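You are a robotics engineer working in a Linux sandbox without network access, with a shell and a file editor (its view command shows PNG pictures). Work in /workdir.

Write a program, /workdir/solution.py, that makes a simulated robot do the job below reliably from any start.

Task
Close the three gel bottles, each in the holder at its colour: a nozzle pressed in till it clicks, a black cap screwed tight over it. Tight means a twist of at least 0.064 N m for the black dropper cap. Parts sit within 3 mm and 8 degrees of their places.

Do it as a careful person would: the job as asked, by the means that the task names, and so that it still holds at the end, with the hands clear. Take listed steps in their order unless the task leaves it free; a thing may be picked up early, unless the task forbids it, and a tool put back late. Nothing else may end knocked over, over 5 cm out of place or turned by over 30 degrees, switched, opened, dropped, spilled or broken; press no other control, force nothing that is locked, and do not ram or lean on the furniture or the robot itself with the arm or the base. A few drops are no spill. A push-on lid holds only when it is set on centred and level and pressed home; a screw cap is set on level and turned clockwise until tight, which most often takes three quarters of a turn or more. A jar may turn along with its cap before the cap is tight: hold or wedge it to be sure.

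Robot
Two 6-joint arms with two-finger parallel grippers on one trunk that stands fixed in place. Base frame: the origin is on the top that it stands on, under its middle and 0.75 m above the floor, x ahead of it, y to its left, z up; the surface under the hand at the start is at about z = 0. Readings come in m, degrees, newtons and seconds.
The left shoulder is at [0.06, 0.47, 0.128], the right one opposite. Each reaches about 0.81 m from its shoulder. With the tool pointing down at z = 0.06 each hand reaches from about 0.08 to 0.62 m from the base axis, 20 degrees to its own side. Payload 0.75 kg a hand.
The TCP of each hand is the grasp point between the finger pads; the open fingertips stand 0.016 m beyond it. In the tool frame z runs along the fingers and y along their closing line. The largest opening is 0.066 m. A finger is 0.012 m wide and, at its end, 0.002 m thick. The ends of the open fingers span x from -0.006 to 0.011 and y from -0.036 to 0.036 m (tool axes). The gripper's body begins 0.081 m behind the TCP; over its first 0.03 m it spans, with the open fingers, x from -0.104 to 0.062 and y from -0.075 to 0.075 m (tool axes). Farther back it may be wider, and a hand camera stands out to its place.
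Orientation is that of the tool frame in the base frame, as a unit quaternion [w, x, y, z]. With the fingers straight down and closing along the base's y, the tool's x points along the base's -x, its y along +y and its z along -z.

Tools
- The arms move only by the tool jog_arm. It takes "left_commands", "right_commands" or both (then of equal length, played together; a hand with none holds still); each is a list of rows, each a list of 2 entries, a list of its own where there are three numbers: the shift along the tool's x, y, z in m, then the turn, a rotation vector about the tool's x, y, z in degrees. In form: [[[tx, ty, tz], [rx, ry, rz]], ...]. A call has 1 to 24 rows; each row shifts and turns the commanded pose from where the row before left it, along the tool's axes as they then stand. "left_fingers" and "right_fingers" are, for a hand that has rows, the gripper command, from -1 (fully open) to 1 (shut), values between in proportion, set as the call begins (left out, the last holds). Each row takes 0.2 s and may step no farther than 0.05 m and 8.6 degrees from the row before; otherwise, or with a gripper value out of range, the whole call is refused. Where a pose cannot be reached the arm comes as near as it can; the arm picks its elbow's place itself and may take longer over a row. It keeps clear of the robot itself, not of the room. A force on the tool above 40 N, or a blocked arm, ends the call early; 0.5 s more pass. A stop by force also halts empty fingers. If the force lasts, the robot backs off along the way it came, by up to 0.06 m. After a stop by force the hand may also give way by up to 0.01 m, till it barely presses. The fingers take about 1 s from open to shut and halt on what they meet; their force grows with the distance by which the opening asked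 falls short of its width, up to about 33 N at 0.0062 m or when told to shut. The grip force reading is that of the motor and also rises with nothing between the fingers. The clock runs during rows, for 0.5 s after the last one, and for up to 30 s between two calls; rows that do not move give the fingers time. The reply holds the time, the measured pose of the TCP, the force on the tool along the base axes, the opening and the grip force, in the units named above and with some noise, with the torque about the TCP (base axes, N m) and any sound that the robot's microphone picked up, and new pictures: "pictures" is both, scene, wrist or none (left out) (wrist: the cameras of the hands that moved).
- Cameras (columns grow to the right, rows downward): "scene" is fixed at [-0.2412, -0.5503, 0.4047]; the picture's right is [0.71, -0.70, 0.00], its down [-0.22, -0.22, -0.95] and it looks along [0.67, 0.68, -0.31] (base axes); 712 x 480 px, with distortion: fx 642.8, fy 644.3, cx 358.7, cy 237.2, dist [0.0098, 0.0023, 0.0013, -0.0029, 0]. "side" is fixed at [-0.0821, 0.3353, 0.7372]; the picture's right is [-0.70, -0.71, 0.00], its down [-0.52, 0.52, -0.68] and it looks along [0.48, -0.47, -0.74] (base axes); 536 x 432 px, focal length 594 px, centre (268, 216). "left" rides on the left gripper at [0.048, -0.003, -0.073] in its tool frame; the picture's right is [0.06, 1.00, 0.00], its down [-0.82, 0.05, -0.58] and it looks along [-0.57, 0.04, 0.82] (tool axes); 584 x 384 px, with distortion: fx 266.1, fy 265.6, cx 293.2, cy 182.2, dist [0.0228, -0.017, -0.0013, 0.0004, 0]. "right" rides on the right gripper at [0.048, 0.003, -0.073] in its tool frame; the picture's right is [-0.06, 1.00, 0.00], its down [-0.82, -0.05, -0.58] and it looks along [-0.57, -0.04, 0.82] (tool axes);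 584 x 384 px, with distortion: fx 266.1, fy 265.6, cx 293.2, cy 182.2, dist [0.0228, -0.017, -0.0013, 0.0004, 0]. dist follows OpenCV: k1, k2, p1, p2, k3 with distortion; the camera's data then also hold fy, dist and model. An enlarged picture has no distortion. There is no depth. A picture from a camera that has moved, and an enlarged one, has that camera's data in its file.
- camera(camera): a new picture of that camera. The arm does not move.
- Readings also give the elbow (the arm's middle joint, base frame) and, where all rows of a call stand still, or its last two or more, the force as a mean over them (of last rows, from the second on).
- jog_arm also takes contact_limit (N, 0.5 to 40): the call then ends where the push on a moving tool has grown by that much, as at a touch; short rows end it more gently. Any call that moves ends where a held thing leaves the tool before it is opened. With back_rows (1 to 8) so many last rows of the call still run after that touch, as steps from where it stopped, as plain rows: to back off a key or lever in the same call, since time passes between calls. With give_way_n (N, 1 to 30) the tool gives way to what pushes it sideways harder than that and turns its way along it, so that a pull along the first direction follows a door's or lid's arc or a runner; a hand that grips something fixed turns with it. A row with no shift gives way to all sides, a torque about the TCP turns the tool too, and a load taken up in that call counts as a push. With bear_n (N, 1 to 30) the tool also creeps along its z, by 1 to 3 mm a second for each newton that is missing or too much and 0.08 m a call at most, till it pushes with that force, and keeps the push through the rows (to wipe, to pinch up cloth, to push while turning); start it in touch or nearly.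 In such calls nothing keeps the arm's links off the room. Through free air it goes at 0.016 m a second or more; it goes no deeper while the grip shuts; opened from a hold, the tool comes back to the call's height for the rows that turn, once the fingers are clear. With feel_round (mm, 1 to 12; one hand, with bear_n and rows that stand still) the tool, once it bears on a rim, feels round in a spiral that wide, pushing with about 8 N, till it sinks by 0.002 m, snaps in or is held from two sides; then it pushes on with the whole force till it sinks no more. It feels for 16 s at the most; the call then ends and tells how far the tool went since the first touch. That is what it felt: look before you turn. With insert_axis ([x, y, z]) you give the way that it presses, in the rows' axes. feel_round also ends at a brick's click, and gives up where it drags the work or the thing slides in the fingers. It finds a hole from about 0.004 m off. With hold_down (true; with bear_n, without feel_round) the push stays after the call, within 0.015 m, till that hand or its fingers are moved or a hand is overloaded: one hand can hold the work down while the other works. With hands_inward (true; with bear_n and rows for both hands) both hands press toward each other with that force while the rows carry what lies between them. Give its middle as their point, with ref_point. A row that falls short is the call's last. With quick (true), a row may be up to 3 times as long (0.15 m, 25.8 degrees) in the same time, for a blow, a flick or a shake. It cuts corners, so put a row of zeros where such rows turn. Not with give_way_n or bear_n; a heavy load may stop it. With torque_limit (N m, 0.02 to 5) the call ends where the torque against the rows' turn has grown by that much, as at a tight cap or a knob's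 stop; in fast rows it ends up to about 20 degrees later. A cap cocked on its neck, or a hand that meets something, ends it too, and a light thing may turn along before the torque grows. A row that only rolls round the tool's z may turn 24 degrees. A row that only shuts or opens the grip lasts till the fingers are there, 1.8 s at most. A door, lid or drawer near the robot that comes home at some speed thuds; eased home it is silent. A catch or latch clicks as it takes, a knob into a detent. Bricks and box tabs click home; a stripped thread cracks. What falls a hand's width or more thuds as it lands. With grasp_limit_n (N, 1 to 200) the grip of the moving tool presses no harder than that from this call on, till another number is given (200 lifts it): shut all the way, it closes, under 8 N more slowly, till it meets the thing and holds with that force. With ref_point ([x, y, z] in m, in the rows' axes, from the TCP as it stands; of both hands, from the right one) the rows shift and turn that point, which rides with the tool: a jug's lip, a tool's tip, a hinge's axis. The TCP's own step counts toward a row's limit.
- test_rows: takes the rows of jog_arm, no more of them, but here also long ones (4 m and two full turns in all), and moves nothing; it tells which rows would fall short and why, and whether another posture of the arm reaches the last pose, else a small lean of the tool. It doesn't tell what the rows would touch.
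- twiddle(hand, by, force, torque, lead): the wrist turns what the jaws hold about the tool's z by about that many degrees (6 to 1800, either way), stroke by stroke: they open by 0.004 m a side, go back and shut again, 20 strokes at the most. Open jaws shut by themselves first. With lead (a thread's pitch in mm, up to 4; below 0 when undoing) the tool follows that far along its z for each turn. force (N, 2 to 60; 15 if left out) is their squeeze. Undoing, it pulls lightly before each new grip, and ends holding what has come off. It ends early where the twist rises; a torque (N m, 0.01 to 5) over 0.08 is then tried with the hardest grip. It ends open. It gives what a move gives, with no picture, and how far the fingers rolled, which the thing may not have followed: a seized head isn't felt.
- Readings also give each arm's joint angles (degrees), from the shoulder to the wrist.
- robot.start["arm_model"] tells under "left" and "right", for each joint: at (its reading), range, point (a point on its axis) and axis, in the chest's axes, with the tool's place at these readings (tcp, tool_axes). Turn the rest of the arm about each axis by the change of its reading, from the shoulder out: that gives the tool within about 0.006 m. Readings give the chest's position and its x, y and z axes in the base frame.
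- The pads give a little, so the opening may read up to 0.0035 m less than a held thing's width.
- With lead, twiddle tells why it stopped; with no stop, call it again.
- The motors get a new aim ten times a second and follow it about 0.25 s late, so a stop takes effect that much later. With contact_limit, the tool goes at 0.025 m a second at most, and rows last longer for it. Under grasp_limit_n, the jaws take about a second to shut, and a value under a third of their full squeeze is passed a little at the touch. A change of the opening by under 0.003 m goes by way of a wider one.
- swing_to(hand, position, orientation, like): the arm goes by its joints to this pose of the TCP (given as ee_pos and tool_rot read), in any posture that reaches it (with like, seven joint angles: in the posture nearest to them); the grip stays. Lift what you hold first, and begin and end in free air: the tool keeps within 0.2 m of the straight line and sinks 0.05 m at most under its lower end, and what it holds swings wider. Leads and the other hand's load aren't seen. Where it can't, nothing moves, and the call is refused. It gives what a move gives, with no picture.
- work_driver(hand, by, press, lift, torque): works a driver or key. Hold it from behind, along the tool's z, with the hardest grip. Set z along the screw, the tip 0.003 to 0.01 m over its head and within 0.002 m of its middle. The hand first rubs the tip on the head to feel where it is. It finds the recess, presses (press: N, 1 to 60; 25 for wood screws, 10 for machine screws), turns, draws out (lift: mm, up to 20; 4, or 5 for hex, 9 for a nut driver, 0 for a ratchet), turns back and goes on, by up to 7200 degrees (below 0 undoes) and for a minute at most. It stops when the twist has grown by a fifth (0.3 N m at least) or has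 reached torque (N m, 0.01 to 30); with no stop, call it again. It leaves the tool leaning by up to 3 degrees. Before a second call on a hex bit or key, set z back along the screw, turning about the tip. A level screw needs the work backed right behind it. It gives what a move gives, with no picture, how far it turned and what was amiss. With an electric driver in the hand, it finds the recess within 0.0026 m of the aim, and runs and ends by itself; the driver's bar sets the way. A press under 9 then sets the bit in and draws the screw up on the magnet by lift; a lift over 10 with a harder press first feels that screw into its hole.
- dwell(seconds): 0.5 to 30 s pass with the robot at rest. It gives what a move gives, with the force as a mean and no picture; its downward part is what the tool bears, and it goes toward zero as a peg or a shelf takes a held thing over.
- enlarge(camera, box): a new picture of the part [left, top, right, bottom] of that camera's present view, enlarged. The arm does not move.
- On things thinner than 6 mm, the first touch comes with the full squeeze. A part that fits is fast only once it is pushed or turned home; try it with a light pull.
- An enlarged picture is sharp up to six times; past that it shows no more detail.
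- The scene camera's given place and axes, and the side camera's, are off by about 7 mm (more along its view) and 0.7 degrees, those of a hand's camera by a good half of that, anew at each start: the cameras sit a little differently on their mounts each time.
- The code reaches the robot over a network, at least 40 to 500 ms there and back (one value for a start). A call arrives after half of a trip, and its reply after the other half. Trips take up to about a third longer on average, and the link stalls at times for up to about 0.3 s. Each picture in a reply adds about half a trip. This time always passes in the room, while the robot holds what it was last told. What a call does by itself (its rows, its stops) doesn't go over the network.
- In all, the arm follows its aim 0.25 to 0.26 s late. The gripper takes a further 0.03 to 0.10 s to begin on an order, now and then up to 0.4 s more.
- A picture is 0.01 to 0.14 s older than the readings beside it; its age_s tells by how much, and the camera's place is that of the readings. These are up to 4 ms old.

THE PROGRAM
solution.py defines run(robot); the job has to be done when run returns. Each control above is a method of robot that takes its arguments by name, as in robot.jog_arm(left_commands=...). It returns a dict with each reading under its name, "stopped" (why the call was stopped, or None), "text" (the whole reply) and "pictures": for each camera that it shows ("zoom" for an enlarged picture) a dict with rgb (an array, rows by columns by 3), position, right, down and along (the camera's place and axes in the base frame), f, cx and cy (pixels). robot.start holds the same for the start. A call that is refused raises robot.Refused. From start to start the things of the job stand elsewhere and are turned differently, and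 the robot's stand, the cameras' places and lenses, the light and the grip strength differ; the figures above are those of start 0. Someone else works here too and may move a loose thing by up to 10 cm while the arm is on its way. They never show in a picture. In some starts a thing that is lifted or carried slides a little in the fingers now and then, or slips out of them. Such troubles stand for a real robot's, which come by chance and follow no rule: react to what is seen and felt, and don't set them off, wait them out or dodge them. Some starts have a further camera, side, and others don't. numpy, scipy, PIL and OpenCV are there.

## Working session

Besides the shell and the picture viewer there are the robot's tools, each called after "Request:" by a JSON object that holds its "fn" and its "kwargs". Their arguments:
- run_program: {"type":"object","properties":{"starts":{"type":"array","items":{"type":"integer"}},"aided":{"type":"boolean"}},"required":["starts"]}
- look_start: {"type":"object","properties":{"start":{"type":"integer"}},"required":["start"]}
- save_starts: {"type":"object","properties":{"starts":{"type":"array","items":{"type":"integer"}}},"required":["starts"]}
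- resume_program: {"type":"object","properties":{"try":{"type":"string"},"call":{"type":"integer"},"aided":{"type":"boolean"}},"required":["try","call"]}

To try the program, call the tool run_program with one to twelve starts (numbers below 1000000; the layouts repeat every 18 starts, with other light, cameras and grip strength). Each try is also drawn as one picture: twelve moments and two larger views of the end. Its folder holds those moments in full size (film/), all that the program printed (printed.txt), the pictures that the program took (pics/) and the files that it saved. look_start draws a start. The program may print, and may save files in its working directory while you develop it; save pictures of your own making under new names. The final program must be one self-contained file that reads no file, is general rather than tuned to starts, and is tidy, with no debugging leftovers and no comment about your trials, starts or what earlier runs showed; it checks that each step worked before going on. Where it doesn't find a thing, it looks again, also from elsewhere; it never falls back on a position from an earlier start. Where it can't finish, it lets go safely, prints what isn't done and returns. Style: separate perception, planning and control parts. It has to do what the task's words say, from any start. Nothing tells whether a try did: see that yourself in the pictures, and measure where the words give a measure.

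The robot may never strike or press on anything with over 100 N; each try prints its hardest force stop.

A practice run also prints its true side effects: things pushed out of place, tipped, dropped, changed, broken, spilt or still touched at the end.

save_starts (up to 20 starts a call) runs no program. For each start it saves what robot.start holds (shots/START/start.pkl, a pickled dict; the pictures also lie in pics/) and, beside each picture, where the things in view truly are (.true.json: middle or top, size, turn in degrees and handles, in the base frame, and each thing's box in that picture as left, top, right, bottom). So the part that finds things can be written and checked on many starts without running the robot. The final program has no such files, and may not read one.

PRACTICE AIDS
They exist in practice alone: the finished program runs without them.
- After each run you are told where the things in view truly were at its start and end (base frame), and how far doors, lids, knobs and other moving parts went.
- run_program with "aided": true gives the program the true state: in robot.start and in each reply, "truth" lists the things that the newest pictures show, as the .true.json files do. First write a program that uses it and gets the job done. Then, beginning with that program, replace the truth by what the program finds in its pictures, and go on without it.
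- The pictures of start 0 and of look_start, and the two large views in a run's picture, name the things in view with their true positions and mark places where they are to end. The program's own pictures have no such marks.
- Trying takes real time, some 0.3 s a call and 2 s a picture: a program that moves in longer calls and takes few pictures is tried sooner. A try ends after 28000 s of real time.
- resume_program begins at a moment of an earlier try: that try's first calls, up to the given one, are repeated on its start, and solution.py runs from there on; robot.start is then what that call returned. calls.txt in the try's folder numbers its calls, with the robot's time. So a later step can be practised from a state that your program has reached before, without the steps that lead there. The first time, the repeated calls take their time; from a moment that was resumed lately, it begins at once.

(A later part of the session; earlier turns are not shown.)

```bash
cd /workdir && sed -n 420,735p dev/src/20_perception.py
```

```text
def greyness(view):
    """From 1 on the board and on paper to -1 on the wooden table."""
    red, _, blue = cv2.split(view.image)
    warmth = (red - blue) / (red + blue + 10)
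    return np.clip((np.percentile(warmth[view.clear > 0], 85) - warmth) * 12 - 1.2, -1, 1)


def best_border(layer, yaws, inner, outer):
    """The level frame in which a map is highest in one rectangle and lowest in a wider one around it."""
    best = (-np.inf, None)
    for yaw in yaws:
        kernel = np.zeros((161, 161), np.float32)
        for corners, value in ((outer, -1), (inner, 1)):
            cells = apply(level_frame(0, 0, 0, yaw), corners)[:, 1::-1] / CELL + 80
            cv2.fillConvexPoly(kernel, np.int32(cells * 16), value, shift=4)
        kernel /= np.where(kernel > 0, (kernel > 0).sum(), (kernel < 0).sum())
        scores = cv2.filter2D(layer, -1, kernel, borderType=cv2.BORDER_CONSTANT)
        cell = np.unravel_index(scores.argmax(), scores.shape)
        best = max(best, (scores[cell], level_frame(*GROUND[cell], yaw)), key=lambda found: found[0])
    return best[1]


def find_board(views):
    grey = vote(views, map(greyness, views), GROUND + UP * BOARD_TOP)
    return best_border(grey, np.arange(-130, -49, 2) * DEG, rectangle(0, BOARD_SIZE),
                       rectangle(0, np.add(BOARD_SIZE, 0.03)))


def fixture_score(name, pose, views):
    agreement, weight = sum(support(view, pose, FIXTURE_EDGES[name], 0.5 * MM) for view in views)[:, 0]
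    return agreement / (weight + 3)


def fit_fixture(name, pose, views, reaches):
    pose = fit(pose, np.zeros(3), lambda *_: FIXTURE_EDGES[name], views, spread(0.02, 1e-4, 1e-5, 0.1), reaches)
    return level_frame(*pose[:2, 3], 0, heading(pose))


def find_leaflet(views, board):
    """The leaflet stands behind the board; its lower edge shows as a grey strip on the table."""
    paper = vote(views, map(greyness, views), GROUND + UP * LEAFLET_FOOT)
    paper[apply(inverse(board), GROUND)[..., 1] < BOARD_SIZE[1] / 2] = -1
    width = LEAFLET_SIZE[0]
    pose = best_border(paper, np.arange(-110, -69, 1.5) * DEG, rectangle(0, (width, 0.03), (0, 0.015)),
                       rectangle(0, (width + 0.06, 0.05), (0, 0.005)))
    pose = fit_fixture("leaflet", pose, views, np.array([14, 10, 7, 5, 3]) * MM)
    return pose if fixture_score("leaflet", pose, views) > 0.25 else None


def holder_hulls(holder):
    return [apply(holder, np.vstack([rectangle(z, HOLDER_SIZE) for z in (BOARD_TOP, HOLDER_TOP)]))]


def masked(views, parts):
    """The same pictures without what these parts hide."""
    hulls = [hull for part in parts for hull in apply(part.pose, part.kind.solid.corners)]
    return [view.without(hulls) for view in views]


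def track_holder(scene, views):
    """Fit the holder anew, with all that stands in it. Tells whether it was seen."""
    before, fits = scene.holder, []
    for guess in [before] + [pair.holder for pair in holder_dots(views)[:2]]:
        scene.move_holder(guess)
        clear = masked(views, scene.parts)
        pose = fit_fixture("holder", guess, clear, np.array([6, 4, 3, 2, 1, 0.5]) * MM)
        fits.append((fixture_score("holder", pose, clear) + 0.03 * (guess is before), pose))
    score, pose = max(fits, key=lambda found: found[0])
    scene.move_holder(pose if score > 0.68 else before)
    return score > 0.68


# --------------------------------------------------------------------------------------
# Parts
# --------------------------------------------------------------------------------------

LIKELY = 0.55

# How a fallen part may lie, the usual ways first: tilt and roll in degrees, and millimetres that it is propped up.
POSTURES = {BOTTLE: [[(90, 0, 0), (90, 22, 2), (90, -22, 2), (90, 45, 4), (60, 0, 0)],
                     [(90, 0, 11), (90, 45, 11), (90, 0, 23), (115, 0, 16), (120, 30, 20), (120, -30, 20), (35, 0, 0)]],
            NOZZLE: [[(98, 0, 0), (70, 0, 0)]],
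            CAP: [[(98, 0, 0), (70, 0, 0)], [(120, 0, 12), (90, 0, 12), (35, 0, 0), (180, 0, 26)]]}


def part_scores(part, views, width, shifts=np.zeros((1, 3))):
    """How well the pictures bear out a part at each of these shifts. A nozzle is judged for light and shade alike."""
    scores = []
    for look in [part] + [replace(part, shaded=True)] * (part.kind is NOZZLE and not part.shaded):
        agreement, weight = sum(support(view, part.pose, look.edges(view, part.pose), width, shifts) for view in views)
        scores.append(agreement / (weight + 4))
    return np.mean(scores, 0)


def scan(part, views, across, up, fine=False):
    """The part, shifted to where its edges are borne out best."""
    grain = part.kind.detail * (0.4 if fine else 1)
    shifts = lattice(across, up, 1.8 * grain)
    scores = part_scores(part, views, 1.1 * grain, shifts)
    best = (scores - fine * 12 * np.linalg.norm(shifts, axis=1)).argmax()
    return replace(part, pose=shifted(part.pose, shifts[best]), score=scores[best])


def refine(part, views, firmness, reaches=(2.5, 1.8, 1.2, 0.8, 0.5)):
    pose = fit(part.pose, UP * part.kind.bulk, part.edges, views, firmness, np.array(reaches) * part.kind.detail)
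    if not part.kind.square:
        pose[:3, :3] = align(part.pose[:3, 2], pose[:3, 2]) @ part.pose[:3, :3]
    part = replace(part, pose=pose)
    return replace(part, score=part_scores(part, views, 0.4 * MM)[0])


def in_hand(part, view):
    """Fit a held part, which may have swung or slid between the fingers, most likely downward."""
    part, axes = replace(part, shaded=part.kind is NOZZLE), view.tool[:3, :3]
    pads, grain = apply(view.tool, UP * GRIP_DEPTH), 0.4 * part.kind.detail
    slides = np.array(list(itertools.product(np.arange(-10, 11), [0], np.arange(-8, 19, 2)))) @ axes.T * grain

    def oddness(pose, shifts=np.zeros((1, 3))):
        x, y, z = (apply(pose @ inverse(part.pose), pads) - pads + shifts).T
        return (25 * np.hypot(x, y) + np.maximum(20 * z, -6 * z)
                + 0.4 * np.linalg.norm(difference(pose, part.pose)[3:]))

    found = []
    for cant, swing in np.array(list(itertools.product((-3, 0, 3), range(-30, 31, 3)))) * DEG:
        swung = replace(part, pose=nudged(part.pose, np.r_[0, 0, 0, axes @ (cant, swing, 0)], pads))
        scores = part_scores(swung, [view], grain, slides) - oddness(swung.pose, slides)
        found.append(replace(swung, pose=shifted(swung.pose, slides[scores.argmax()]), score=scores.max()))
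    both = np.kron(np.eye(2), axes)
    firmness = both @ np.diag(np.array([1 * MM, 0.5 * MM, 1 * MM, 2 * DEG, 3 * DEG, 1 * DEG]) ** -2.0) @ both.T
    fits = [refine(guess, [view], firmness, (0.9, 0.7, 0.5)) for guess in sorted(found, key=lambda p: -p.score)[:6]]
    return max(fits, key=lambda fitted: fitted.score - oddness(fitted.pose)[0])


def stand(part, views, floor):
    """Fit a part that stands upright on a floor of known height."""
    pose = level_frame(*part.middle[:2], floor, heading(part.pose))
    part = refine(replace(part, pose=pose), views, spread(5 * MM, 0.05 * DEG, 0.1 * MM, 20 * DEG))
    return replace(part, pose=level_frame(*part.pose[:3, 3], heading(part.pose)))


def settle(part, views, scene):
    """Fit a part freely, and again as standing on its floor if it turns out to be upright."""
    part = refine(part, views, spread(5 * MM, 12 * DEG))
    floors = {scene.floor(part.middle + shift) for shift in lattice(4 * MM, 0, 4 * MM)}
    floor = min(floors, key=lambda z: abs(z - part.pose[2, 3]))
    if lean(part.pose) < 12 * DEG and abs(floor - part.pose[2, 3]) < 4 * MM:
        standing = stand(part, views, floor)
        return standing if standing.score > part.score - 0.08 else part
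    return part


def guesses(kind, colour, spot, floor, postures):
    """The part about a spot in each of these postures, at all headings."""
    for tilt, roll, propped in np.array(postures) * (DEG, DEG, MM):
        height = max(floor - 4 * MM, 4 * MM) + kind.radius * np.sin(tilt) + kind.bulk * max(np.cos(tilt), 0) + propped
        for yaw in np.array(range(0, 360, 15) if tilt else range(0, 90 if kind.square else 1, 10)) * DEG:
            rotation = about(2, yaw) @ about(1, tilt) @ about(2, roll)
            yield Part(kind, colour, frame(rotation, np.r_[spot[:2], height] - rotation[:, 2] * kind.bulk))


def best_views(views, spot, radius, count):
    """Near views, from differing sides, that show the room around a spot."""
    around = spot + lattice(radius, 0, radius)
    merits = {view: view.sees(view.project(around)).mean() ** 3 * view.scale(spot) for view in views}
    chosen = []
    while len(chosen) < count and max(merits.values(), default=0) > 150:
        chosen.append(max(merits, key=merits.get))
        way = unit(chosen[-1].eye - spot)
        merits = {view: merit * min(1.0, 0.4 + np.linalg.norm(unit(view.eye - spot) - way))
                  for view, merit in merits.items() if view is not chosen[-1]}
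    return chosen


def examine(kind, colour, spot, views, scene):
    """The pose that best explains the pictures of a spot as showing a part of this kind."""
    views, best = best_views(views, spot, kind.length / 3, 4), Part(kind, colour, np.eye(4))
    floor = min(scene.floor(spot + shift) for shift in lattice(5 * MM, 0, 5 * MM))

    def shift(part):
        return scan(part, views, 5.5 * kind.detail, 5.5 * MM)

    for postures, enough in zip([[(0, 0, 0)]] + POSTURES[kind], (1, kind.sure, kind.sure - 0.17)):
        if len(views) >= 2 and best.score < enough:
            scanned = sorted(map(shift, guesses(kind, colour, spot, floor, postures)), key=lambda part: -part.score)
            best = max([best] + [settle(shift(part), views, scene) for part in scanned[:1 + 2 * len(postures)]],
                       key=lambda part: part.score)
    return best


def without_specks(layer):
    """A layer without the bright patches that are short in every direction."""
    ends = np.rint(22 * about(2, np.arange(8) * np.pi / 8)[:, :2, 0]).astype(int)
    lines = [cv2.line(np.zeros((45, 45), np.uint8), 22 - end, 22 + end, 1) for end in ends]
    return np.float32(np.max([cv2.dilate(cv2.erode(layer, line), line[::-1, ::-1]) for line in lines], 0))


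def likeness(view, kind, colour):
    """For each pixel, from 0 to 1, how much it looks like a part: coloured, dark, or a pale speck with a shadow."""
    if colour:
        return np.float32(painted(view.image)[colour])
    brightness = view.image.max(2)
    usual = np.median(brightness[view.clear > 0])
    if kind is CAP:
        return np.clip((0.6 - brightness / usual) * 4, 0, 1)
    blue = np.uint8(cv2.GaussianBlur(view.image[..., 2], (0, 0), 0.7))
    pale = view.image.min(2) > np.maximum(0.7 * brightness, 0.6 * usual)
    lit = pale * np.clip((blue / (without_specks(blue) + 5) - 1) * 10, 0, 1)
    shadow = np.clip(((255 - without_specks(255 - blue)) / (np.float32(blue) + 5) - 1) * 8, 0, 1)
    return np.minimum(2 * np.sqrt(cv2.GaussianBlur(lit, (0, 0), 3) * cv2.GaussianBlur(shadow, (0, 0), 4)), 1)


def free_ground(scene, points):
    """Whether a loose part could be at these points."""
    x, y = points[..., 0], points[..., 1]
    free = (np.hypot(x, y) > 0.07) & (np.hypot(x - 0.04, np.abs(y) - 0.47) > 0.13) & (y > -0.47)
    if scene.leaflet is not None:
        face = apply(inverse(scene.leaflet @ LEAFLET_FACE), points)
        free &= (face[..., 2] > 2 * MM) | (np.abs(face[..., 0]) > LEAFLET_SIZE[0] / 2)
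    return free


def spots(kind, colour, views, scene):
    """Places where all pictures show something like a part of this kind, the likeliest first."""
    layers = [likeness(view, kind, colour) for view in views]
    heights = np.linspace(kind.radius - 2 * MM, BOARD_TOP + kind.length / 2, 3)
    votes = np.array([vote(views, layers, GROUND + UP * z, 0.8) ** 2 * free_ground(scene, GROUND + UP * z)
                      for z in heights])
    votes = ndimage.gaussian_filter(votes, (0.6, *[0.6 * kind.radius / CELL] * 2))
    peaks = (votes == ndimage.maximum_filter(votes, (5, *[int(2.5 * kind.radius / CELL) | 1] * 2))) & (votes > 0.02)
    for level, row, column in np.argwhere(peaks)[np.argsort(-votes[peaks])]:
        yield GROUND[row, column] + UP * heights[level]


def find_parts(kind, colour, count, views, scene):
    """Up to count parts of one kind that the scene does not hold yet."""
    found = [] if colour else on_seats(kind, views, scene)
    views = masked(views, scene.parts)
    fixtures = holder_hulls(scene.holder) if kind is NOZZLE else []
    if scene.leaflet is not None:
        fixtures.append(apply(scene.leaflet, LEAFLET_CORNERS))

    def apart(point):
        return all(np.linalg.norm(point - part.middle) > kind.radius + part.kind.radius - 3 * MM
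                   for part in scene.parts + found)

    def merit(part):
        return part.score - 0.2 * any(np.linalg.norm(part.middle - place) < 12 * MM for place in scene.vacant)

    for spot in itertools.islice(filter(apart, spots(kind, colour, [view.without(fixtures) for view in views], scene)),
                                 count + 5):
        if sum(merit(part) > kind.sure - 0.05 for part in found) >= count:
            break
        part = examine(kind, colour, spot, views, scene)
        if part.score > LIKELY and apart(part.middle):
            found.append(part)
    return sorted(found, key=merit, reverse=True)[:count]


def on_seats(kind, views, scene):
    """Parts that lie loose on the stacks which are ready for them."""
    found = []
    for colour in set(scene.lacking(kind)) - {scene.seated(part) for part in scene.loose if part.kind is kind}:
        part = Part(kind, None, shifted(scene.seat(kind, colour), UP * kind.loose), sunk=kind.mouth * (kind is NOZZLE))
        near = best_views(views, part.middle + UP * kind.radius, kind.radius / 2, 3)
        if near[1:]:
            found.append(replace(refine(scan(part, near, 2 * MM, 6 * MM), near, spread(2 * MM, 3 * DEG)), sunk=0.0))
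    return [part for part in found if part.score > kind.sure - 0.08]


def confirm(part, views, scene):
    """The part fitted anew from close by, if it is still about where it was thought to be."""
    views, fits = masked(views, [other for other in scene.parts if in_front(other, part, views)]), []
    for shaded in {False, part.kind is NOZZLE}:
        found = scan(replace(part, shaded=shaded), views, 16 * MM, 0, fine=True)
        if part.upright:
            fits.append(stand(found, views, part.pose[2, 3]))
        else:
            fits.append(refine(found, views, spread(3 * MM, 3 * DEG, 0.7 * MM)))
    best = max(fits, key=lambda found: found.score)
    return best if best.score > (0.62 if best.shaded else 0.45) else None


def in_front(other, part, views):
    return other is not part and all(np.linalg.norm(other.middle - view.eye) < np.linalg.norm(part.middle - view.eye)
                                     for view in views)


def track_stack(scene, colour, view):
    """Fit the bottle of a stack anew from above, and shift the holder with it. Tells whether it was seen."""
    stack = scene.stacks[colour]
    bottle = replace(stack[0], kind=BOTTLE_WITH_NOZZLE if stack[1:] else BOTTLE, sunk=45 * MM)
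    bottle = stand(scan(bottle, [view], 11 * MM, 0), [view], POCKET_FLOOR)
    if bottle.score > LIKELY:
        scene.move_holder(shifted(scene.holder, (bottle.pose - stack[0].pose)[:3, 3] * (1, 1, 0)))
    return bottle.score > LIKELY


def absent(part, views, scene):
    """Whether the pictures show the place of a part well, and the part is not in it."""
    def shows(view):
        points = apply(part.pose, part.edges(view, part.pose).points)
        return view.scale(part.middle) > 750 and view.sees(view.project(points)).mean() > 0.6

    views = list(filter(shows, masked(views, [other for other in scene.parts if other is not part])))
    return len(views) > 1 and scan(part, views, 2.2 * part.kind.detail, 0, fine=True).score < 0.42


def review(scene, views, held=None):
    """Bring the scene up to date: find the holder again, check the known parts, and look for the missing ones."""
    scene.loose = [part for part in scene.loose if not absent(part, views, scene)]
    if track_holder(scene, views):
        for stack in scene.stacks.values():
            if stack and absent(replace(stack[0], sunk=BOTTLE.mouth), views, scene):
                stack.clear()
    for kind, colour, count in scene.missing(held):
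        scene.loose += find_parts(kind, colour, count, views, scene)
```

```bash
cd /workdir && cat dev/src/30_planning.py
```

```text
# ======================================================================================
# Planning
# ======================================================================================

HOVER = 55 * MM             # length of the straight way to and from a grip
FAR = 30 * MM               # clearances beyond this are all alike
TIGHT = 2.5 * MM            # least clearance on a slow, straight way

# Boxes in the tool frame (x, y and z ranges): rail, motor, and the two camera housings.
HAND_BOXES = np.array([[(-24, 30), (-75, 75), (-96, -72)], [(-35, 12), (-20, 20), (-130, -96)],
                       [(-108, -55), (-21, 21), (-135, -95)], [(20, 62), (-10, 10), (-90, -68)]]) * MM


def box_skin(ranges):
    """Points spread over a box's faces."""
    grid = np.stack(np.meshgrid(*(np.linspace(a, b, int((b - a) / (15 * MM)) + 2) for a, b in ranges)), -1)
    points = grid.reshape(-1, 3)
    return points[np.isclose(points[:, :, None], ranges).any((1, 2))]


def finger_skin():
    points = []
    for z in np.array([15.6, 10, 4, -3, -10, -20, -32, -45, -58]) * MM:
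        x0, x1, y0, y1 = (np.interp(-z, -FINGER_SECTIONS[:, 0], column) for column in FINGER_SECTIONS.T[1:])
        points += [(x, y, z) for x in np.linspace(x0, x1, 3 if z > -15 * MM else 4) for y in (y0, y1)]
    return np.array(points)


FINGER_SKIN = finger_skin()
BODY_SKIN = np.vstack([box_skin(ranges) for ranges in HAND_BOXES])
CAMERA_CORNERS = np.array(list(itertools.product(*HAND_BOXES[2])))


def ready_opening(kind):
    return kind.width + 12 * MM


class Room:
    """The things that a hand must keep clear of, as boxes with rounded upright edges."""

    def __init__(self, scene=None, without=(), hands=()):
        self.things = []
        self.add(np.eye(4), (0.104, 0.104), 0, 0.035, corner=0.052)
        self.add(np.eye(4), (0.084, 0.084), 0, 0.1, corner=0.042)
        self.add(np.eye(4), (0.05, 0.05), 0, 0.9, corner=0.025)
        for y in (0.47, -0.47):
            self.add(level_frame(0.03, y, 0), (0.26, 0.21), 0, 0.03, corner=0.04)
            self.add(level_frame(0.06, y, 0), (0.16, 0.16), 0, 0.2, corner=0.08)
        self.add(level_frame(0.32, -0.7, 0), (0.6, 0.45), 0, 0.09)
        for hand in hands:
            self.add(hand, (0.23, 0.23), -0.26, 0.02, corner=0.115)
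        if scene is None:
            self.add(level_frame(0.3, 0, 0), (1.0, 1.0), 0, 0.12)
            self.add(level_frame(0.6, 0, 0), (0.2, 0.7), 0, 0.27)
            return
        self.add(scene.board, BOARD_SIZE, -0.1, BOARD_TOP, give=1.5 * MM)
        self.add(scene.board @ level_frame(0, RACK_AHEAD, 0), RACK_SIZE, 0, RACK_TOP, give=1 * MM)
        self.add(scene.holder, HOLDER_SIZE, 0, HOLDER_TOP)
        if scene.leaflet is not None:
            face = scene.leaflet @ LEAFLET_FACE @ level_frame(0, LEAFLET_SIZE[1] / 2, 0)
            self.add(face, LEAFLET_SIZE, -0.1, 0)
        for part in scene.parts:
            if part not in without:
                self.add_part(part)

    def add(self, pose, size, low, high, corner=0.0, give=0.0):
        corners = apply(pose, np.vstack([rectangle(z, size) for z in (low, high)]))
        self.things.append((inverse(pose @ frame(position=UP * (low + high) / 2)),
                            np.r_[size, high - low] / 2, corner, give, corners.min(0), corners.max(0)))

    def add_part(self, part):
        kind = part.kind
        shoulder, neck = {BOTTLE: (60 * MM, 10 * MM), NOZZLE: (20 * MM, 4 * MM), CAP: (28 * MM, 8.5 * MM)}[kind]
        self.add(part.pose, (2 * kind.radius,) * 2, 0, shoulder, corner=3 * MM if kind.square else kind.radius)
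        self.add(part.pose, (2 * neck,) * 2, 0, kind.length, corner=neck)

    def distance(self, points, reach=FAR, table=True):
        """From each of a list of points to the nearest thing; only right up to reach."""
        nearest = points[:, 2] + 1.5 * MM if table else np.full(len(points), reach)
        x, y, z = np.ascontiguousarray(points.T)
        for back, half, corner, give, low, high in self.things:
            near = np.flatnonzero((z < high[2] + reach) & (y > low[1] - reach) & (y < high[1] + reach)
                                  & (x > low[0] - reach) & (x < high[0] + reach))
            out = np.abs(apply(back, points[near])) - half + (corner, corner, 0)
            flat = np.hypot(*np.maximum(out[:, :2], 0).T) + np.minimum(out[:, :2].max(1), 0) - corner
            gap = np.maximum(np.maximum(flat, out[:, 2]), np.hypot(np.maximum(flat, 0), np.maximum(out[:, 2], 0)))
            nearest[near] = np.minimum(nearest[near], gap + give)
        return nearest

    def clearance(self, model, q, opening, load=np.zeros((0, 3))):
        """How far an arm stays from everything, and from itself, at each of a list of readings."""
        if not len(q):
            return np.zeros(0)
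        tool, elbow, wrist, _ = model.chain.links(model.true_joints(q))
        fingers = np.vstack([finger(FINGER_SKIN, opening, side) for side in (1, -1)])
        skin = apply(tool, np.vstack([fingers, BODY_SKIN, load]))
        padding = np.r_[(FINGER_SKIN[0, 2] - fingers[:, 2]) * 0.03, [3 * MM] * len(BODY_SKIN), np.zeros(len(load))]
        gaps = self.distance(skin.reshape(-1, 3)).reshape(len(q), -1) - padding
        forearm = wrist[:, None] + np.linspace(0, 1, 11)[:, None] * (elbow - wrist)[:, None]
        limbs = np.concatenate([apply(tool, np.outer([-0.13, -0.16, -0.19], UP)), forearm], 1)
        limb_gaps = self.distance(limbs.reshape(-1, 3), 0.08).reshape(len(q), -1) - 0.042
        own = np.linalg.norm(apply(tool, CAMERA_CORNERS)[:, :, None] - forearm[:, None], axis=-1).min((1, 2)) - 0.025
        return np.minimum.reduce([gaps.min(1), limb_gaps.min(1), own, np.full(len(q), FAR)])


def joint_room(model, q):
    """The angle to the nearest joint limit, a stretched elbow or a straight wrist; NaN out of reach."""
    low, high = model.chain.limits.T
    return np.minimum(q - np.maximum(low, np.array([-180, -180, 24, -180, 15, -180]) * DEG), high - q).min(-1)


def strain(model, room, poses, opening):
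    """What it costs to hold the tool at each of these poses; infinite where it cannot be there."""
    q = model.joints(poses)
    spare, cost = joint_room(model, q), np.full(len(poses), np.inf)
    able = np.flatnonzero(spare > 3 * DEG)
    gap = room.clearance(model, q[able], opening)
    cost[able] = np.where(gap < TIGHT, np.inf, np.maximum(12 * MM - gap, 0) / (4 * MM))
    return cost + np.nan_to_num(np.maximum(25 * DEG - spare, 0) / (12 * DEG) + np.abs(q[:, 5]) / 8)


def backed_off(poses, length=HOVER):
    return poses @ frame(position=-UP * length)


def between(a, b):
    """Joint angles from a to b, in small steps."""
    return np.linspace(a, b, int((np.abs(b - a) / (1, 1, 1, 2, 2, 4)).max() / (1.2 * DEG)) + 2)


def straight(model, start, end, step=3 * MM):
    """Readings that take the tool in a straight line from one pose to another."""
    change = difference(end, start)
    count = int(max(np.linalg.norm(change[:3]) / step, np.linalg.norm(change[3:]) / (step * 8))) + 1
    return model.joints(np.array([nudged(start, change * share) for share in np.arange(1, count + 1) / count]))


def route(model, room, start, end, opening, load=np.zeros((0, 3))):
    """Joint angles that lead from start to end: up, across by way of one stop if need be, and down."""
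    spare = min(joint_room(model, start) - 2 * DEG, 0)

    def gap(path):
        return room.clearance(model, path, opening, load).min() if (joint_room(model, path) > spare).all() else -np.inf

    def rises(q):
        pose = model.pose(q)
        least = min(gap(q[None]), TIGHT) - 0.5 * MM
        paths = [np.vstack([q, straight(model, pose, shifted(pose, UP * height), 10 * MM)])
                 for height in (0.0, 0.025, 0.05, 0.08, 0.12)]
        return paths[:1] + [path for path in paths[1:] if np.isfinite(path).all() and gap(path) > least]

    def over(x, y, z):
        return model.joints(frame(DOWN, (x, y * np.sign(model.chain.shoulder[1]), z)))

    ends = sorted(itertools.product(rises(start), rises(end)), key=lambda pair: len(pair[0]) + len(pair[1]))
    stops = [np.r_[over(x, y, z)[:5], (start[5] + end[5]) / 2]
             for z in (0.2, 0.27) for y in (0.1, 0.25) for x in (0.24, 0.32, 0.17)]
    for margin in (18 * MM, 8 * MM):
        for up, down in ends:
            if gap(np.array([up[-1], down[-1]])) > margin and gap(between(up[-1], down[-1])) > margin:
                return [up, between(up[-1], down[-1]), down[::-1]]
    up, down = ends[-1]
    for margin in (8 * MM, min(gap(np.array([up[-1], down[-1]])), 5 * MM) - 1 * MM):
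        for stop in [(up[-1] + down[-1]) / 2] + sorted(stops, key=lambda q: np.abs(q - up[-1] / 2 - down[-1] / 2).sum()):
            across = [between(up[-1], stop), between(stop, down[-1])]
            if gap(np.vstack(across)) > max(margin, 0):
                return [up, *across, down[::-1]]
    return None


def grip_pose(kind, slant=0.0, height=None, depth=GRIP_DEPTH):
    """The tool's pose in a part's frame, the fingers closing along its y and slanting from its axis."""
    sideways = min(abs(slant) / (40 * DEG), 1)
    height = height or np.interp(sideways, (0, 1), kind.grip_heights)
    off_centre = 2.5 * MM * (sideways if kind is CAP else 1)
    return frame(about(1, slant) @ DOWN, height * UP) @ frame(position=(-off_centre, 0, -depth))


def centred(pose, planned):
    """A part's pose in the tool frame once the closing fingers have squared it up as planned."""
    swing = turn_vector(pose[:3, :3] @ planned[:3, :3].T)[1]
    pads = apply(inverse(planned), UP * GRIP_DEPTH)
    slide = (apply(pose, pads) - UP * GRIP_DEPTH) * (1, 0, 1)
    return nudged(planned, np.r_[slide, 0, swing, 0], UP * GRIP_DEPTH)


def unspun(target, grip):
    """A held part's pose in a frame that was planned for fingers which close along its y."""
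    return target @ frame(about(2, np.pi / 2 - np.arctan2(grip[1, 1], grip[0, 1])))


def resting(kind, spot, yaws, tilt):
    """Poses of a part whose bulk is over a spot and whose lowest point is on it."""
    lowest = (kind.solid.corners @ about(1, tilt)[2]).min()
    rotations = about(2, yaws) @ about(1, tilt)
    return frame(rotations, spot - UP * lowest - rotations[..., 2] * kind.bulk * (1, 1, 0))


@dataclass
class Move:
    """One pick and place. The part's frame is first spun about its axis so that the fingers close along its y."""
    side: str
    spin: float
    slant: float
    grip: np.ndarray        # the tool's pose in the spun frame
    opening: float          # of the fingers on their way to the part
    cost: float
    target: np.ndarray = None
    last: bool = False


class Planner:
    """Finds the next move that brings a part nearer to its seat: straight there, or by way of the table."""

    YAWS = np.arange(0, 360, 15) * DEG

    def __init__(self, models, scene, part, colour, parked):
        self.models, self.scene, self.part, self.kind = models, scene, part, part.kind
        self.seat = scene.seat(part.kind, colour)
        self.rooms = {side: Room(scene, [part], [parked[other] for other in SIDES if other != side]) for side in SIDES}
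        self.spots = self.free_spots()
        self.seatings = {side: self.best_seating(side, Room(scene, [part, *scene.stacks[colour]])) for side in SIDES}

    def rate(self, side, poses, opening, room=None):
        """The cost of gripping or letting go at these poses, the ways there and back included."""
        model, room = self.models[side], room or self.rooms[side]
        tilt, roll = np.pi - lean(poses), np.abs(np.arcsin(poses[:, 2, 1]))
        cost = np.where((tilt < 62 * DEG) & (roll < 32 * DEG), (tilt / (40 * DEG)) ** 2 + roll / (10 * DEG), np.inf)
        for way, width, share in ((poses, opening, 1), (backed_off(poses, HOVER / 2), opening, 0.1),
                                  (backed_off(poses), WIDE_OPEN, 0.3), (shifted(poses, UP * HOVER), opening, 0.3)):
            able = np.isfinite(cost)
            cost[able] += share * strain(model, room, way[able], width)
        return cost

    def styles(self, part, makeshift):
        """Ways to close the fingers on a part: spins, height and depth of the grip, and the opening to begin with."""
        kind, level = self.kind, np.arctan2(part.pose[2, 1], part.pose[2, 0])
        on_faces = np.arange(4) * np.pi / 2
        for height, width in ((None, kind.width),) + kind.makeshifts * makeshift:
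            opening = width + 9 * MM if makeshift else ready_opening(kind)
            if not (kind.square and width == kind.width):
                yield self.YAWS + level, height, GRIP_DEPTH, opening
                continue
            yield on_faces, height, GRIP_DEPTH, opening
            if makeshift:
                yield on_faces, height, GRIP_DEPTH + 8 * MM, opening
            if not part.upright and abs(wrap(level, np.pi / 2)) > 18 * DEG:
                yield on_faces[::2] + level, height, GRIP_DEPTH - 3 * MM, opening + 11 * MM

    def picks(self, part, makeshift):
        """The best grip on a part for each hand and slant."""
        found = []
        for spins, height, depth, opening in self.styles(part, makeshift):
            steepest = 80 if opening < self.kind.width else 120
            slants = np.array([0, -15, 15, -30, 30] if part.upright else range(-steepest, steepest + 1, 4)) * DEG
            grips = np.array([grip_pose(self.kind, slant, height, depth) for slant in slants])
            poses = part.pose @ frame(about(2, spins)) @ grips[:, None]
            for side in SIDES:
                costs = self.rate(side, poses.reshape(-1, 4, 4), opening).reshape(len(slants), -1)
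                found += [Move(side, spins[cost.argmin()], slant, grip, opening, cost.min() + bool(height))
                          for slant, grip, cost in zip(slants, grips, costs) if np.isfinite(cost.min())]
        best = {(move.side, move.slant): move for move in sorted(found, key=lambda move: -move.cost)}
        return sorted(best.values(), key=lambda move: move.cost)

    def best_seating(self, side, room):
        targets = self.seat @ frame(about(2, np.arange(4) * np.pi / 2 if self.kind.square else self.YAWS))
        grips = targets @ grip_pose(self.kind)
        costs = self.rate(side, grips, ready_opening(self.kind), room)
        costs += 0.1 * strain(self.models[side], room, backed_off(grips, HOVER + 15 * MM), self.kind.width)
        return costs.min(), targets[costs.argmin()]

    def free_spots(self):
        """Level places to put a part down, roomy ones near its seat first."""
        grid = np.array([(x, y, 0.0) for x in np.arange(0.12, 0.48, 0.02) for y in np.arange(-0.38, 0.39, 0.02)])
        reach = self.kind.length - self.kind.bulk + 5 * MM
        floors = np.array([[self.scene.floor(point + shift) for shift in lattice(reach, 0, reach)] for point in grid])
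        grid = (grid + UP * floors[:, :1])[(np.ptp(floors, axis=1) == 0) & (floors[:, 0] <= BOARD_TOP)]
        room = Room(self.scene, [self.part])
        room.things = [thing for thing in room.things if thing[-1][2] > BOARD_TOP + MM]
        space = room.distance(grid * (1, 1, 0) + UP * 0.015, 0.1, table=False)
        merits = np.minimum(space, reach + 0.03) - 0.1 * np.linalg.norm(grid - self.seat[:3, 3], axis=1)
        merits[(space < reach + 8 * MM) | ~free_ground(self.scene, grid)] = -np.inf
        for place in self.scene.blocked:
            merits[np.linalg.norm((grid - place)[:, :2], axis=1) < 0.05] = -np.inf
        spots = []
        while np.isfinite(merits.max()) and len(spots) < 20:
            spots.append(grid[merits.argmax()])
            merits[np.linalg.norm(grid - spots[-1], axis=1) < 0.065] = -np.inf
        return spots

    def puts(self, picks, spot, tilts, yaws):
        """Moves that leave the part on a spot at one of these tilts, the easiest first."""
        targets = np.concatenate([resting(self.kind, spot, yaws, tilt) for tilt in tilts])
        extra = np.minimum(lean(targets), 20 * DEG) / (10 * DEG)
        moves = []
        for pick in picks:
            costs = pick.cost + extra + self.rate(pick.side, targets @ pick.grip, pick.opening)
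            moves += [replace(pick, cost=cost, target=target) for cost, target in zip(costs, targets) if cost < np.inf]
        return sorted(moves, key=lambda move: move.cost)

    def stagings(self, part, picks, lying):
        """Moves worth trying that stand the part on a free spot, or else lay it down there."""
        if lying:
            picks = [pick for side in SIDES for pick in [pick for pick in picks if pick.side == side][:2]]
            for spot in self.spots[:8]:
                moves = self.puts(picks, spot, (self.kind.lying, -self.kind.lying), self.YAWS[::3])
                headings = {}
                for move in moves:
                    headings.setdefault(tuple(np.round(move.target[:2, 2], 2)), move)
                yield from headings.values()
        else:
            picks = [pick for pick in picks if abs(pick.slant) < 61 * DEG]
            slack = 0.0 if part.upright else self.kind.rights_itself
            best = [move for spot in self.spots
                    for move in self.puts(picks, spot, sorted({-slack, 0.0, slack}), self.YAWS[::2])[:1]]
            yield from sorted(best, key=lambda move: round(move.cost))

    def search(self, part, depth, makeshift=False):
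        picks = self.picks(part, makeshift)
        direct = [replace(pick, cost=pick.cost + self.seatings[pick.side][0], target=self.seatings[pick.side][1],
                          last=True) for pick in picks if part.upright and pick.slant == 0 and not makeshift]
        direct = min(direct, key=lambda move: move.cost, default=None)
        if direct and np.isfinite(direct.cost):
            return direct
        for lying in (False, True)[:min(depth, 1 if part.upright else 2)]:
            for move in self.stagings(part, picks, lying):
                pose = move.target if lying else level_frame(*move.target[:3, 3], heading(move.target))
                if self.search(replace(part, pose=pose), depth - 1):
                    return move
        return None

    def resting_place(self, side, grip, opening):
        """Where to put the part down with the grip that a hand has on it: upright if that can be."""
        for tilt in (0.0, self.kind.lying, -self.kind.lying):
            targets = np.concatenate([resting(self.kind, spot, self.YAWS[::2], tilt) for spot in self.spots[:8]])
            targets = unspun(targets, grip)
            costs = self.rate(side, targets @ grip, opening) + np.arange(len(targets)) / 50
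            if np.isfinite(costs.min()):
                return targets[costs.argmin()]
        return None

    def next_move(self):
        if all(cost == np.inf for cost, _ in self.seatings.values()):
            return None
        moves = (self.search(self.part, depth, makeshift) for makeshift in (False, True) for depth in (1, 2))
        return next(filter(None, moves), None)


def viewpoints(model, room, point, distance):
    """Readings from which a hand's camera has a point clear of the fingers, and the ways it then looks."""
    ahead = model.mount[:3, 3] + distance * np.array([-np.sin(17 * DEG), 0, np.cos(17 * DEG)])
    rotations = np.concatenate([about(2, Planner.YAWS) @ DOWN @ about(1, tilt * DEG) for tilt in (0, 15, -15, -30)])
    poses = frame(rotations, point) @ frame(position=-ahead)
    costs = strain(model, room, poses, WIDE_OPEN) + (np.pi - lean(poses)) / (40 * DEG)
    able = costs < 3.5
    return model.joints(poses[able]), unit(point - (poses[able] @ model.mount)[:, :3, 3]), costs[able]


def stroke_range(model, room, q, opening):
    """How far the tool can roll about its z from where it is: anticlockwise (below zero) and clockwise."""
    ends = []
    for way in (-1, 1):
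        rolls = way * np.arange(0, 361, 5) * DEG
        path = q + np.outer(rolls, np.eye(6)[5] * model.chain.sign)
        free = (np.abs(path[:, 5]) < 165 * DEG) & (room.clearance(model, path, opening) > 4 * MM)
        ends.append(rolls[np.argmin(free[1:])])
    return ends
```

```bash
cd /workdir && cat dev/src/40_control.py
```

```text
# ======================================================================================
# Control
# ======================================================================================

STILL = [[0, 0, 0], [0, 0, 0]]


class Trouble(Exception):
    """A step did not work out."""


class NoWay(Trouble):
    """A move was not begun, as there is no room for it."""


def paced(chain, path, pace):
    """Joint angles along a path, one set for each row, that start and end gently."""
    poses = chain.pose(path)
    steps = inverse(poses[:-1]) @ poses[1:]
    lengths = np.maximum(np.linalg.norm(steps[:, :3, 3], axis=1) / (35 * MM),
                         np.linalg.norm(turn_vector(steps[:, :3, :3]), axis=1) / (7.5 * DEG))
    marks = np.r_[0, np.cumsum(lengths + 1e-9)]
    for count in itertools.count(1):
        row = np.arange(count)
        strides = np.minimum(pace, np.minimum(0.3 * (row + 1), 0.04 * 2.2 ** np.minimum(count - 1 - row, 5)))
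        if strides.sum() >= marks[-1]:
            reached = np.cumsum(strides) * marks[-1] / strides.sum()
            return np.array([np.interp(reached, marks, angles) for angles in path.T]).T


def ramp(start, end, rows):
    return list(np.linspace(start, end, rows + 1)[1:])


class Arm:
    """Drives one arm. Its joints are springs between aim and reading, and friction gives each some play."""

    STIFFNESS = np.array([43, 265, 227, 10, 37, 10.0])      # N m per radian
    SHOULDER, WRIST = [1], [3, 4]

    def __init__(self, robot, side):
        self.robot, self.side, self.model = robot, side, ArmModel(robot.start, side)
        self.slack, self.sounds = np.zeros(6), ""
        self.note(robot.start)

    def note(self, reply):
        self.reply, self.opening = reply, reply[f"{self.side}_opening"]
        self.sounds += str(reply.get("heard") or "")
        self.q = self.model.chain.joints(tool_reading(reply, self.side))

    @property
    def pose(self):
        return self.model.pose(self.q)

    @property
    def aims(self):
        return self.q + self.slack

    @property
    def twist(self):
        """The torque with which the wrist turns the tool clockwise about its z, friction included."""
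        return -np.dot(self.reply[f"{self.side}_wrist_torque"], self.pose[:3, 2])

    def steady_twist(self):
        """The mean of a few readings of the twist."""
        twists = []
        for _ in range(4):
            self.aim([self.aims] * 2)
            twists.append(self.twist)
        return np.mean(twists)

    def lever(self, q):
        return np.linalg.norm((self.model.chain.links(q)[2] - self.model.chain.shoulder)[:2])

    def sag(self, q):
        """How far the joints' aims lead them at the middle of their play."""
        return np.array([0, 0.5 - 2.75 * self.lever(q), -0.55, 0, 0.12, 0]) * DEG

    def play(self, q):
        return np.array([0.15, max(0.3, 1.7 * self.lever(q)), 0.42, 0.2, 0.2, 0.2]) * DEG

    def jog(self, rows, opening=None, **options):
        if opening is not None:
            options[f"{self.side}_fingers"] = float(np.clip(1 - 2 * opening / WIDE_OPEN, -1, 1))
        try:
            self.note(self.robot.jog_arm(**{f"{self.side}_commands": rows}, **options))
        except self.robot.Refused as refusal:
            raise Trouble(f"the {self.side} arm refused to move: {refusal}") from refusal

    def aim(self, aims, **options):
        """Lead the joints' aims from where they are through a list of others."""
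        poses = self.model.chain.pose(np.array([q + self.sag(q) for q in (self.aims, *aims)]))
        rows = [[step[:3, 3].round(7).tolist(), (turn_vector(step[:3, :3]) / DEG).round(5).tolist()]
                for step in inverse(poses[:-1]) @ poses[1:]]
        for first in range(0, len(rows), 24):
            self.jog(rows[first:first + 24], **options)
            if self.reply["stopped"]:
                self.slack = -self.sag(self.q)
                raise Trouble(f"the {self.side} arm stopped: {self.reply['stopped']}")
        self.slack = aims[-1] - self.q

    def follow(self, *paths, pace=1.0, free=True):
        """Move along joint paths. In free air the joints are known to end at the edge of their play."""
        aims, q, slack = [], self.q, self.slack
        for path in paths:
            for stop in paced(self.model.chain, np.vstack([q, path]), pace):
                q, slack = stop, np.clip(slack + 25 * (stop - q), -self.play(stop), self.play(stop))
                aims.append(q + slack)
        self.aim(aims)
        if free:
            self.slack = slack

    def slide(self, pose, pace=0.3, free=True):
        """Move the tool in a straight line."""
        path = straight(self.model, self.pose, pose)
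        if not (joint_room(self.model, path) > 0).all():
            raise Trouble(f"the {self.side} arm cannot reach")
        self.follow(path, pace=pace, free=free)

    def approach(self, pose):
        """Move the tool in a straight line, and give way if it is held up by something."""
        self.slide(pose, pace=0.2)
        if (pose - self.pose)[:3, 3] @ pose[:3, 2] > 7 * MM:
            self.relax()
            raise Trouble(f"something is in the way of the {self.side} hand")

    def retreat(self, pose):
        """Move the tool in a straight line as far as the arm reaches."""
        path = straight(self.model, self.pose, pose)
        path = path[np.logical_and.accumulate(joint_room(self.model, path) > min(joint_room(self.model, self.q), 0) - DEG)]
        if len(path):
            self.follow(path, pace=0.3)

    def rest(self):
        self.aim([self.aims] * 3)

    def relax(self):
        self.aim(ramp(self.aims, self.q, 2))

    def trim(self, point, target, across, up):
        """Bring a point that rides on the tool near a target by short pulses of the wrist and the shoulder."""
        self.relax()
        allowed = np.array([across, across, up])
        for _ in range(7):
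            self.slack = np.zeros(6)
            here = apply(self.pose, point)
            miss = (target - here) / allowed
            if np.hypot(*miss[:2]) < 1 and abs(miss[2]) < 1:
                break
            slopes = self.model.chain.jacobian(self.model.true_joints(self.q), here) / allowed[:, None]
            for joints in (self.WRIST, self.WRIST + self.SHOULDER):
                step = np.zeros(6)
                step[joints] = np.linalg.lstsq(slopes[:, joints], miss, rcond=None)[0]
                if np.abs(miss - slopes @ step).max() < 0.9:
                    break
            step[np.abs(step) * np.linalg.norm(slopes, axis=0) < 0.4] = 0
            beyond = self.q + step + np.sign(step) * self.play(self.q)
            self.aim([*ramp(self.q, beyond, 3), beyond, beyond, self.q + step])

    def way_down(self, point):
        """How a point that rides on the tool moves for each metre that the shoulder lowers it."""
        way = self.model.chain.jacobian(self.model.true_joints(self.q), apply(self.pose, point))[:, 1]
        return -way / way[2]

    def lower(self, depth):
        """Sink by the shoulder alone, which keeps the other joints stuck where they are."""
        reach = self.model.chain.jacobian(self.q, self.pose[:3, 3])[2, 1]
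        goal = self.aims
        goal[1] = self.q[1] - depth / reach + self.play(self.q)[1]
        self.aim(ramp(self.aims, goal, 4))

    def press(self, force, rows=4):
        """Push straight down on what the tool rests on."""
        torques = -force * self.model.chain.jacobian(self.q, self.pose[:3, 3])[2]
        self.aim(ramp(self.aims, self.q + torques / self.STIFFNESS + np.clip(torques, -1, 1) * self.play(self.q), rows))

    def bear(self, force):
        """Push down till the tool sinks no more."""
        for _ in range(5):
            height = self.pose[2, 3]
            self.press(force)
            if height - self.pose[2, 3] < 0.7 * MM:
                break

    def roll(self, angle):
        """Turn the tool clockwise about its z by the last joint alone, and wait for a steady reading."""
        goal = self.aims
        goal[5] += self.model.chain.sign * angle
        self.aim(ramp(self.aims, goal, int(abs(angle) / (8 * DEG)) + 1) + [goal] * 2)

    def grip(self, opening, force=200):
        aims = self.aims
        self.jog([STILL], opening, grasp_limit_n=force)
        self.slack = aims - self.q

    def look(self):
        self.aim([self.aims], pictures="wrist")
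        return self.model.place(View(self.reply, self.side))
```

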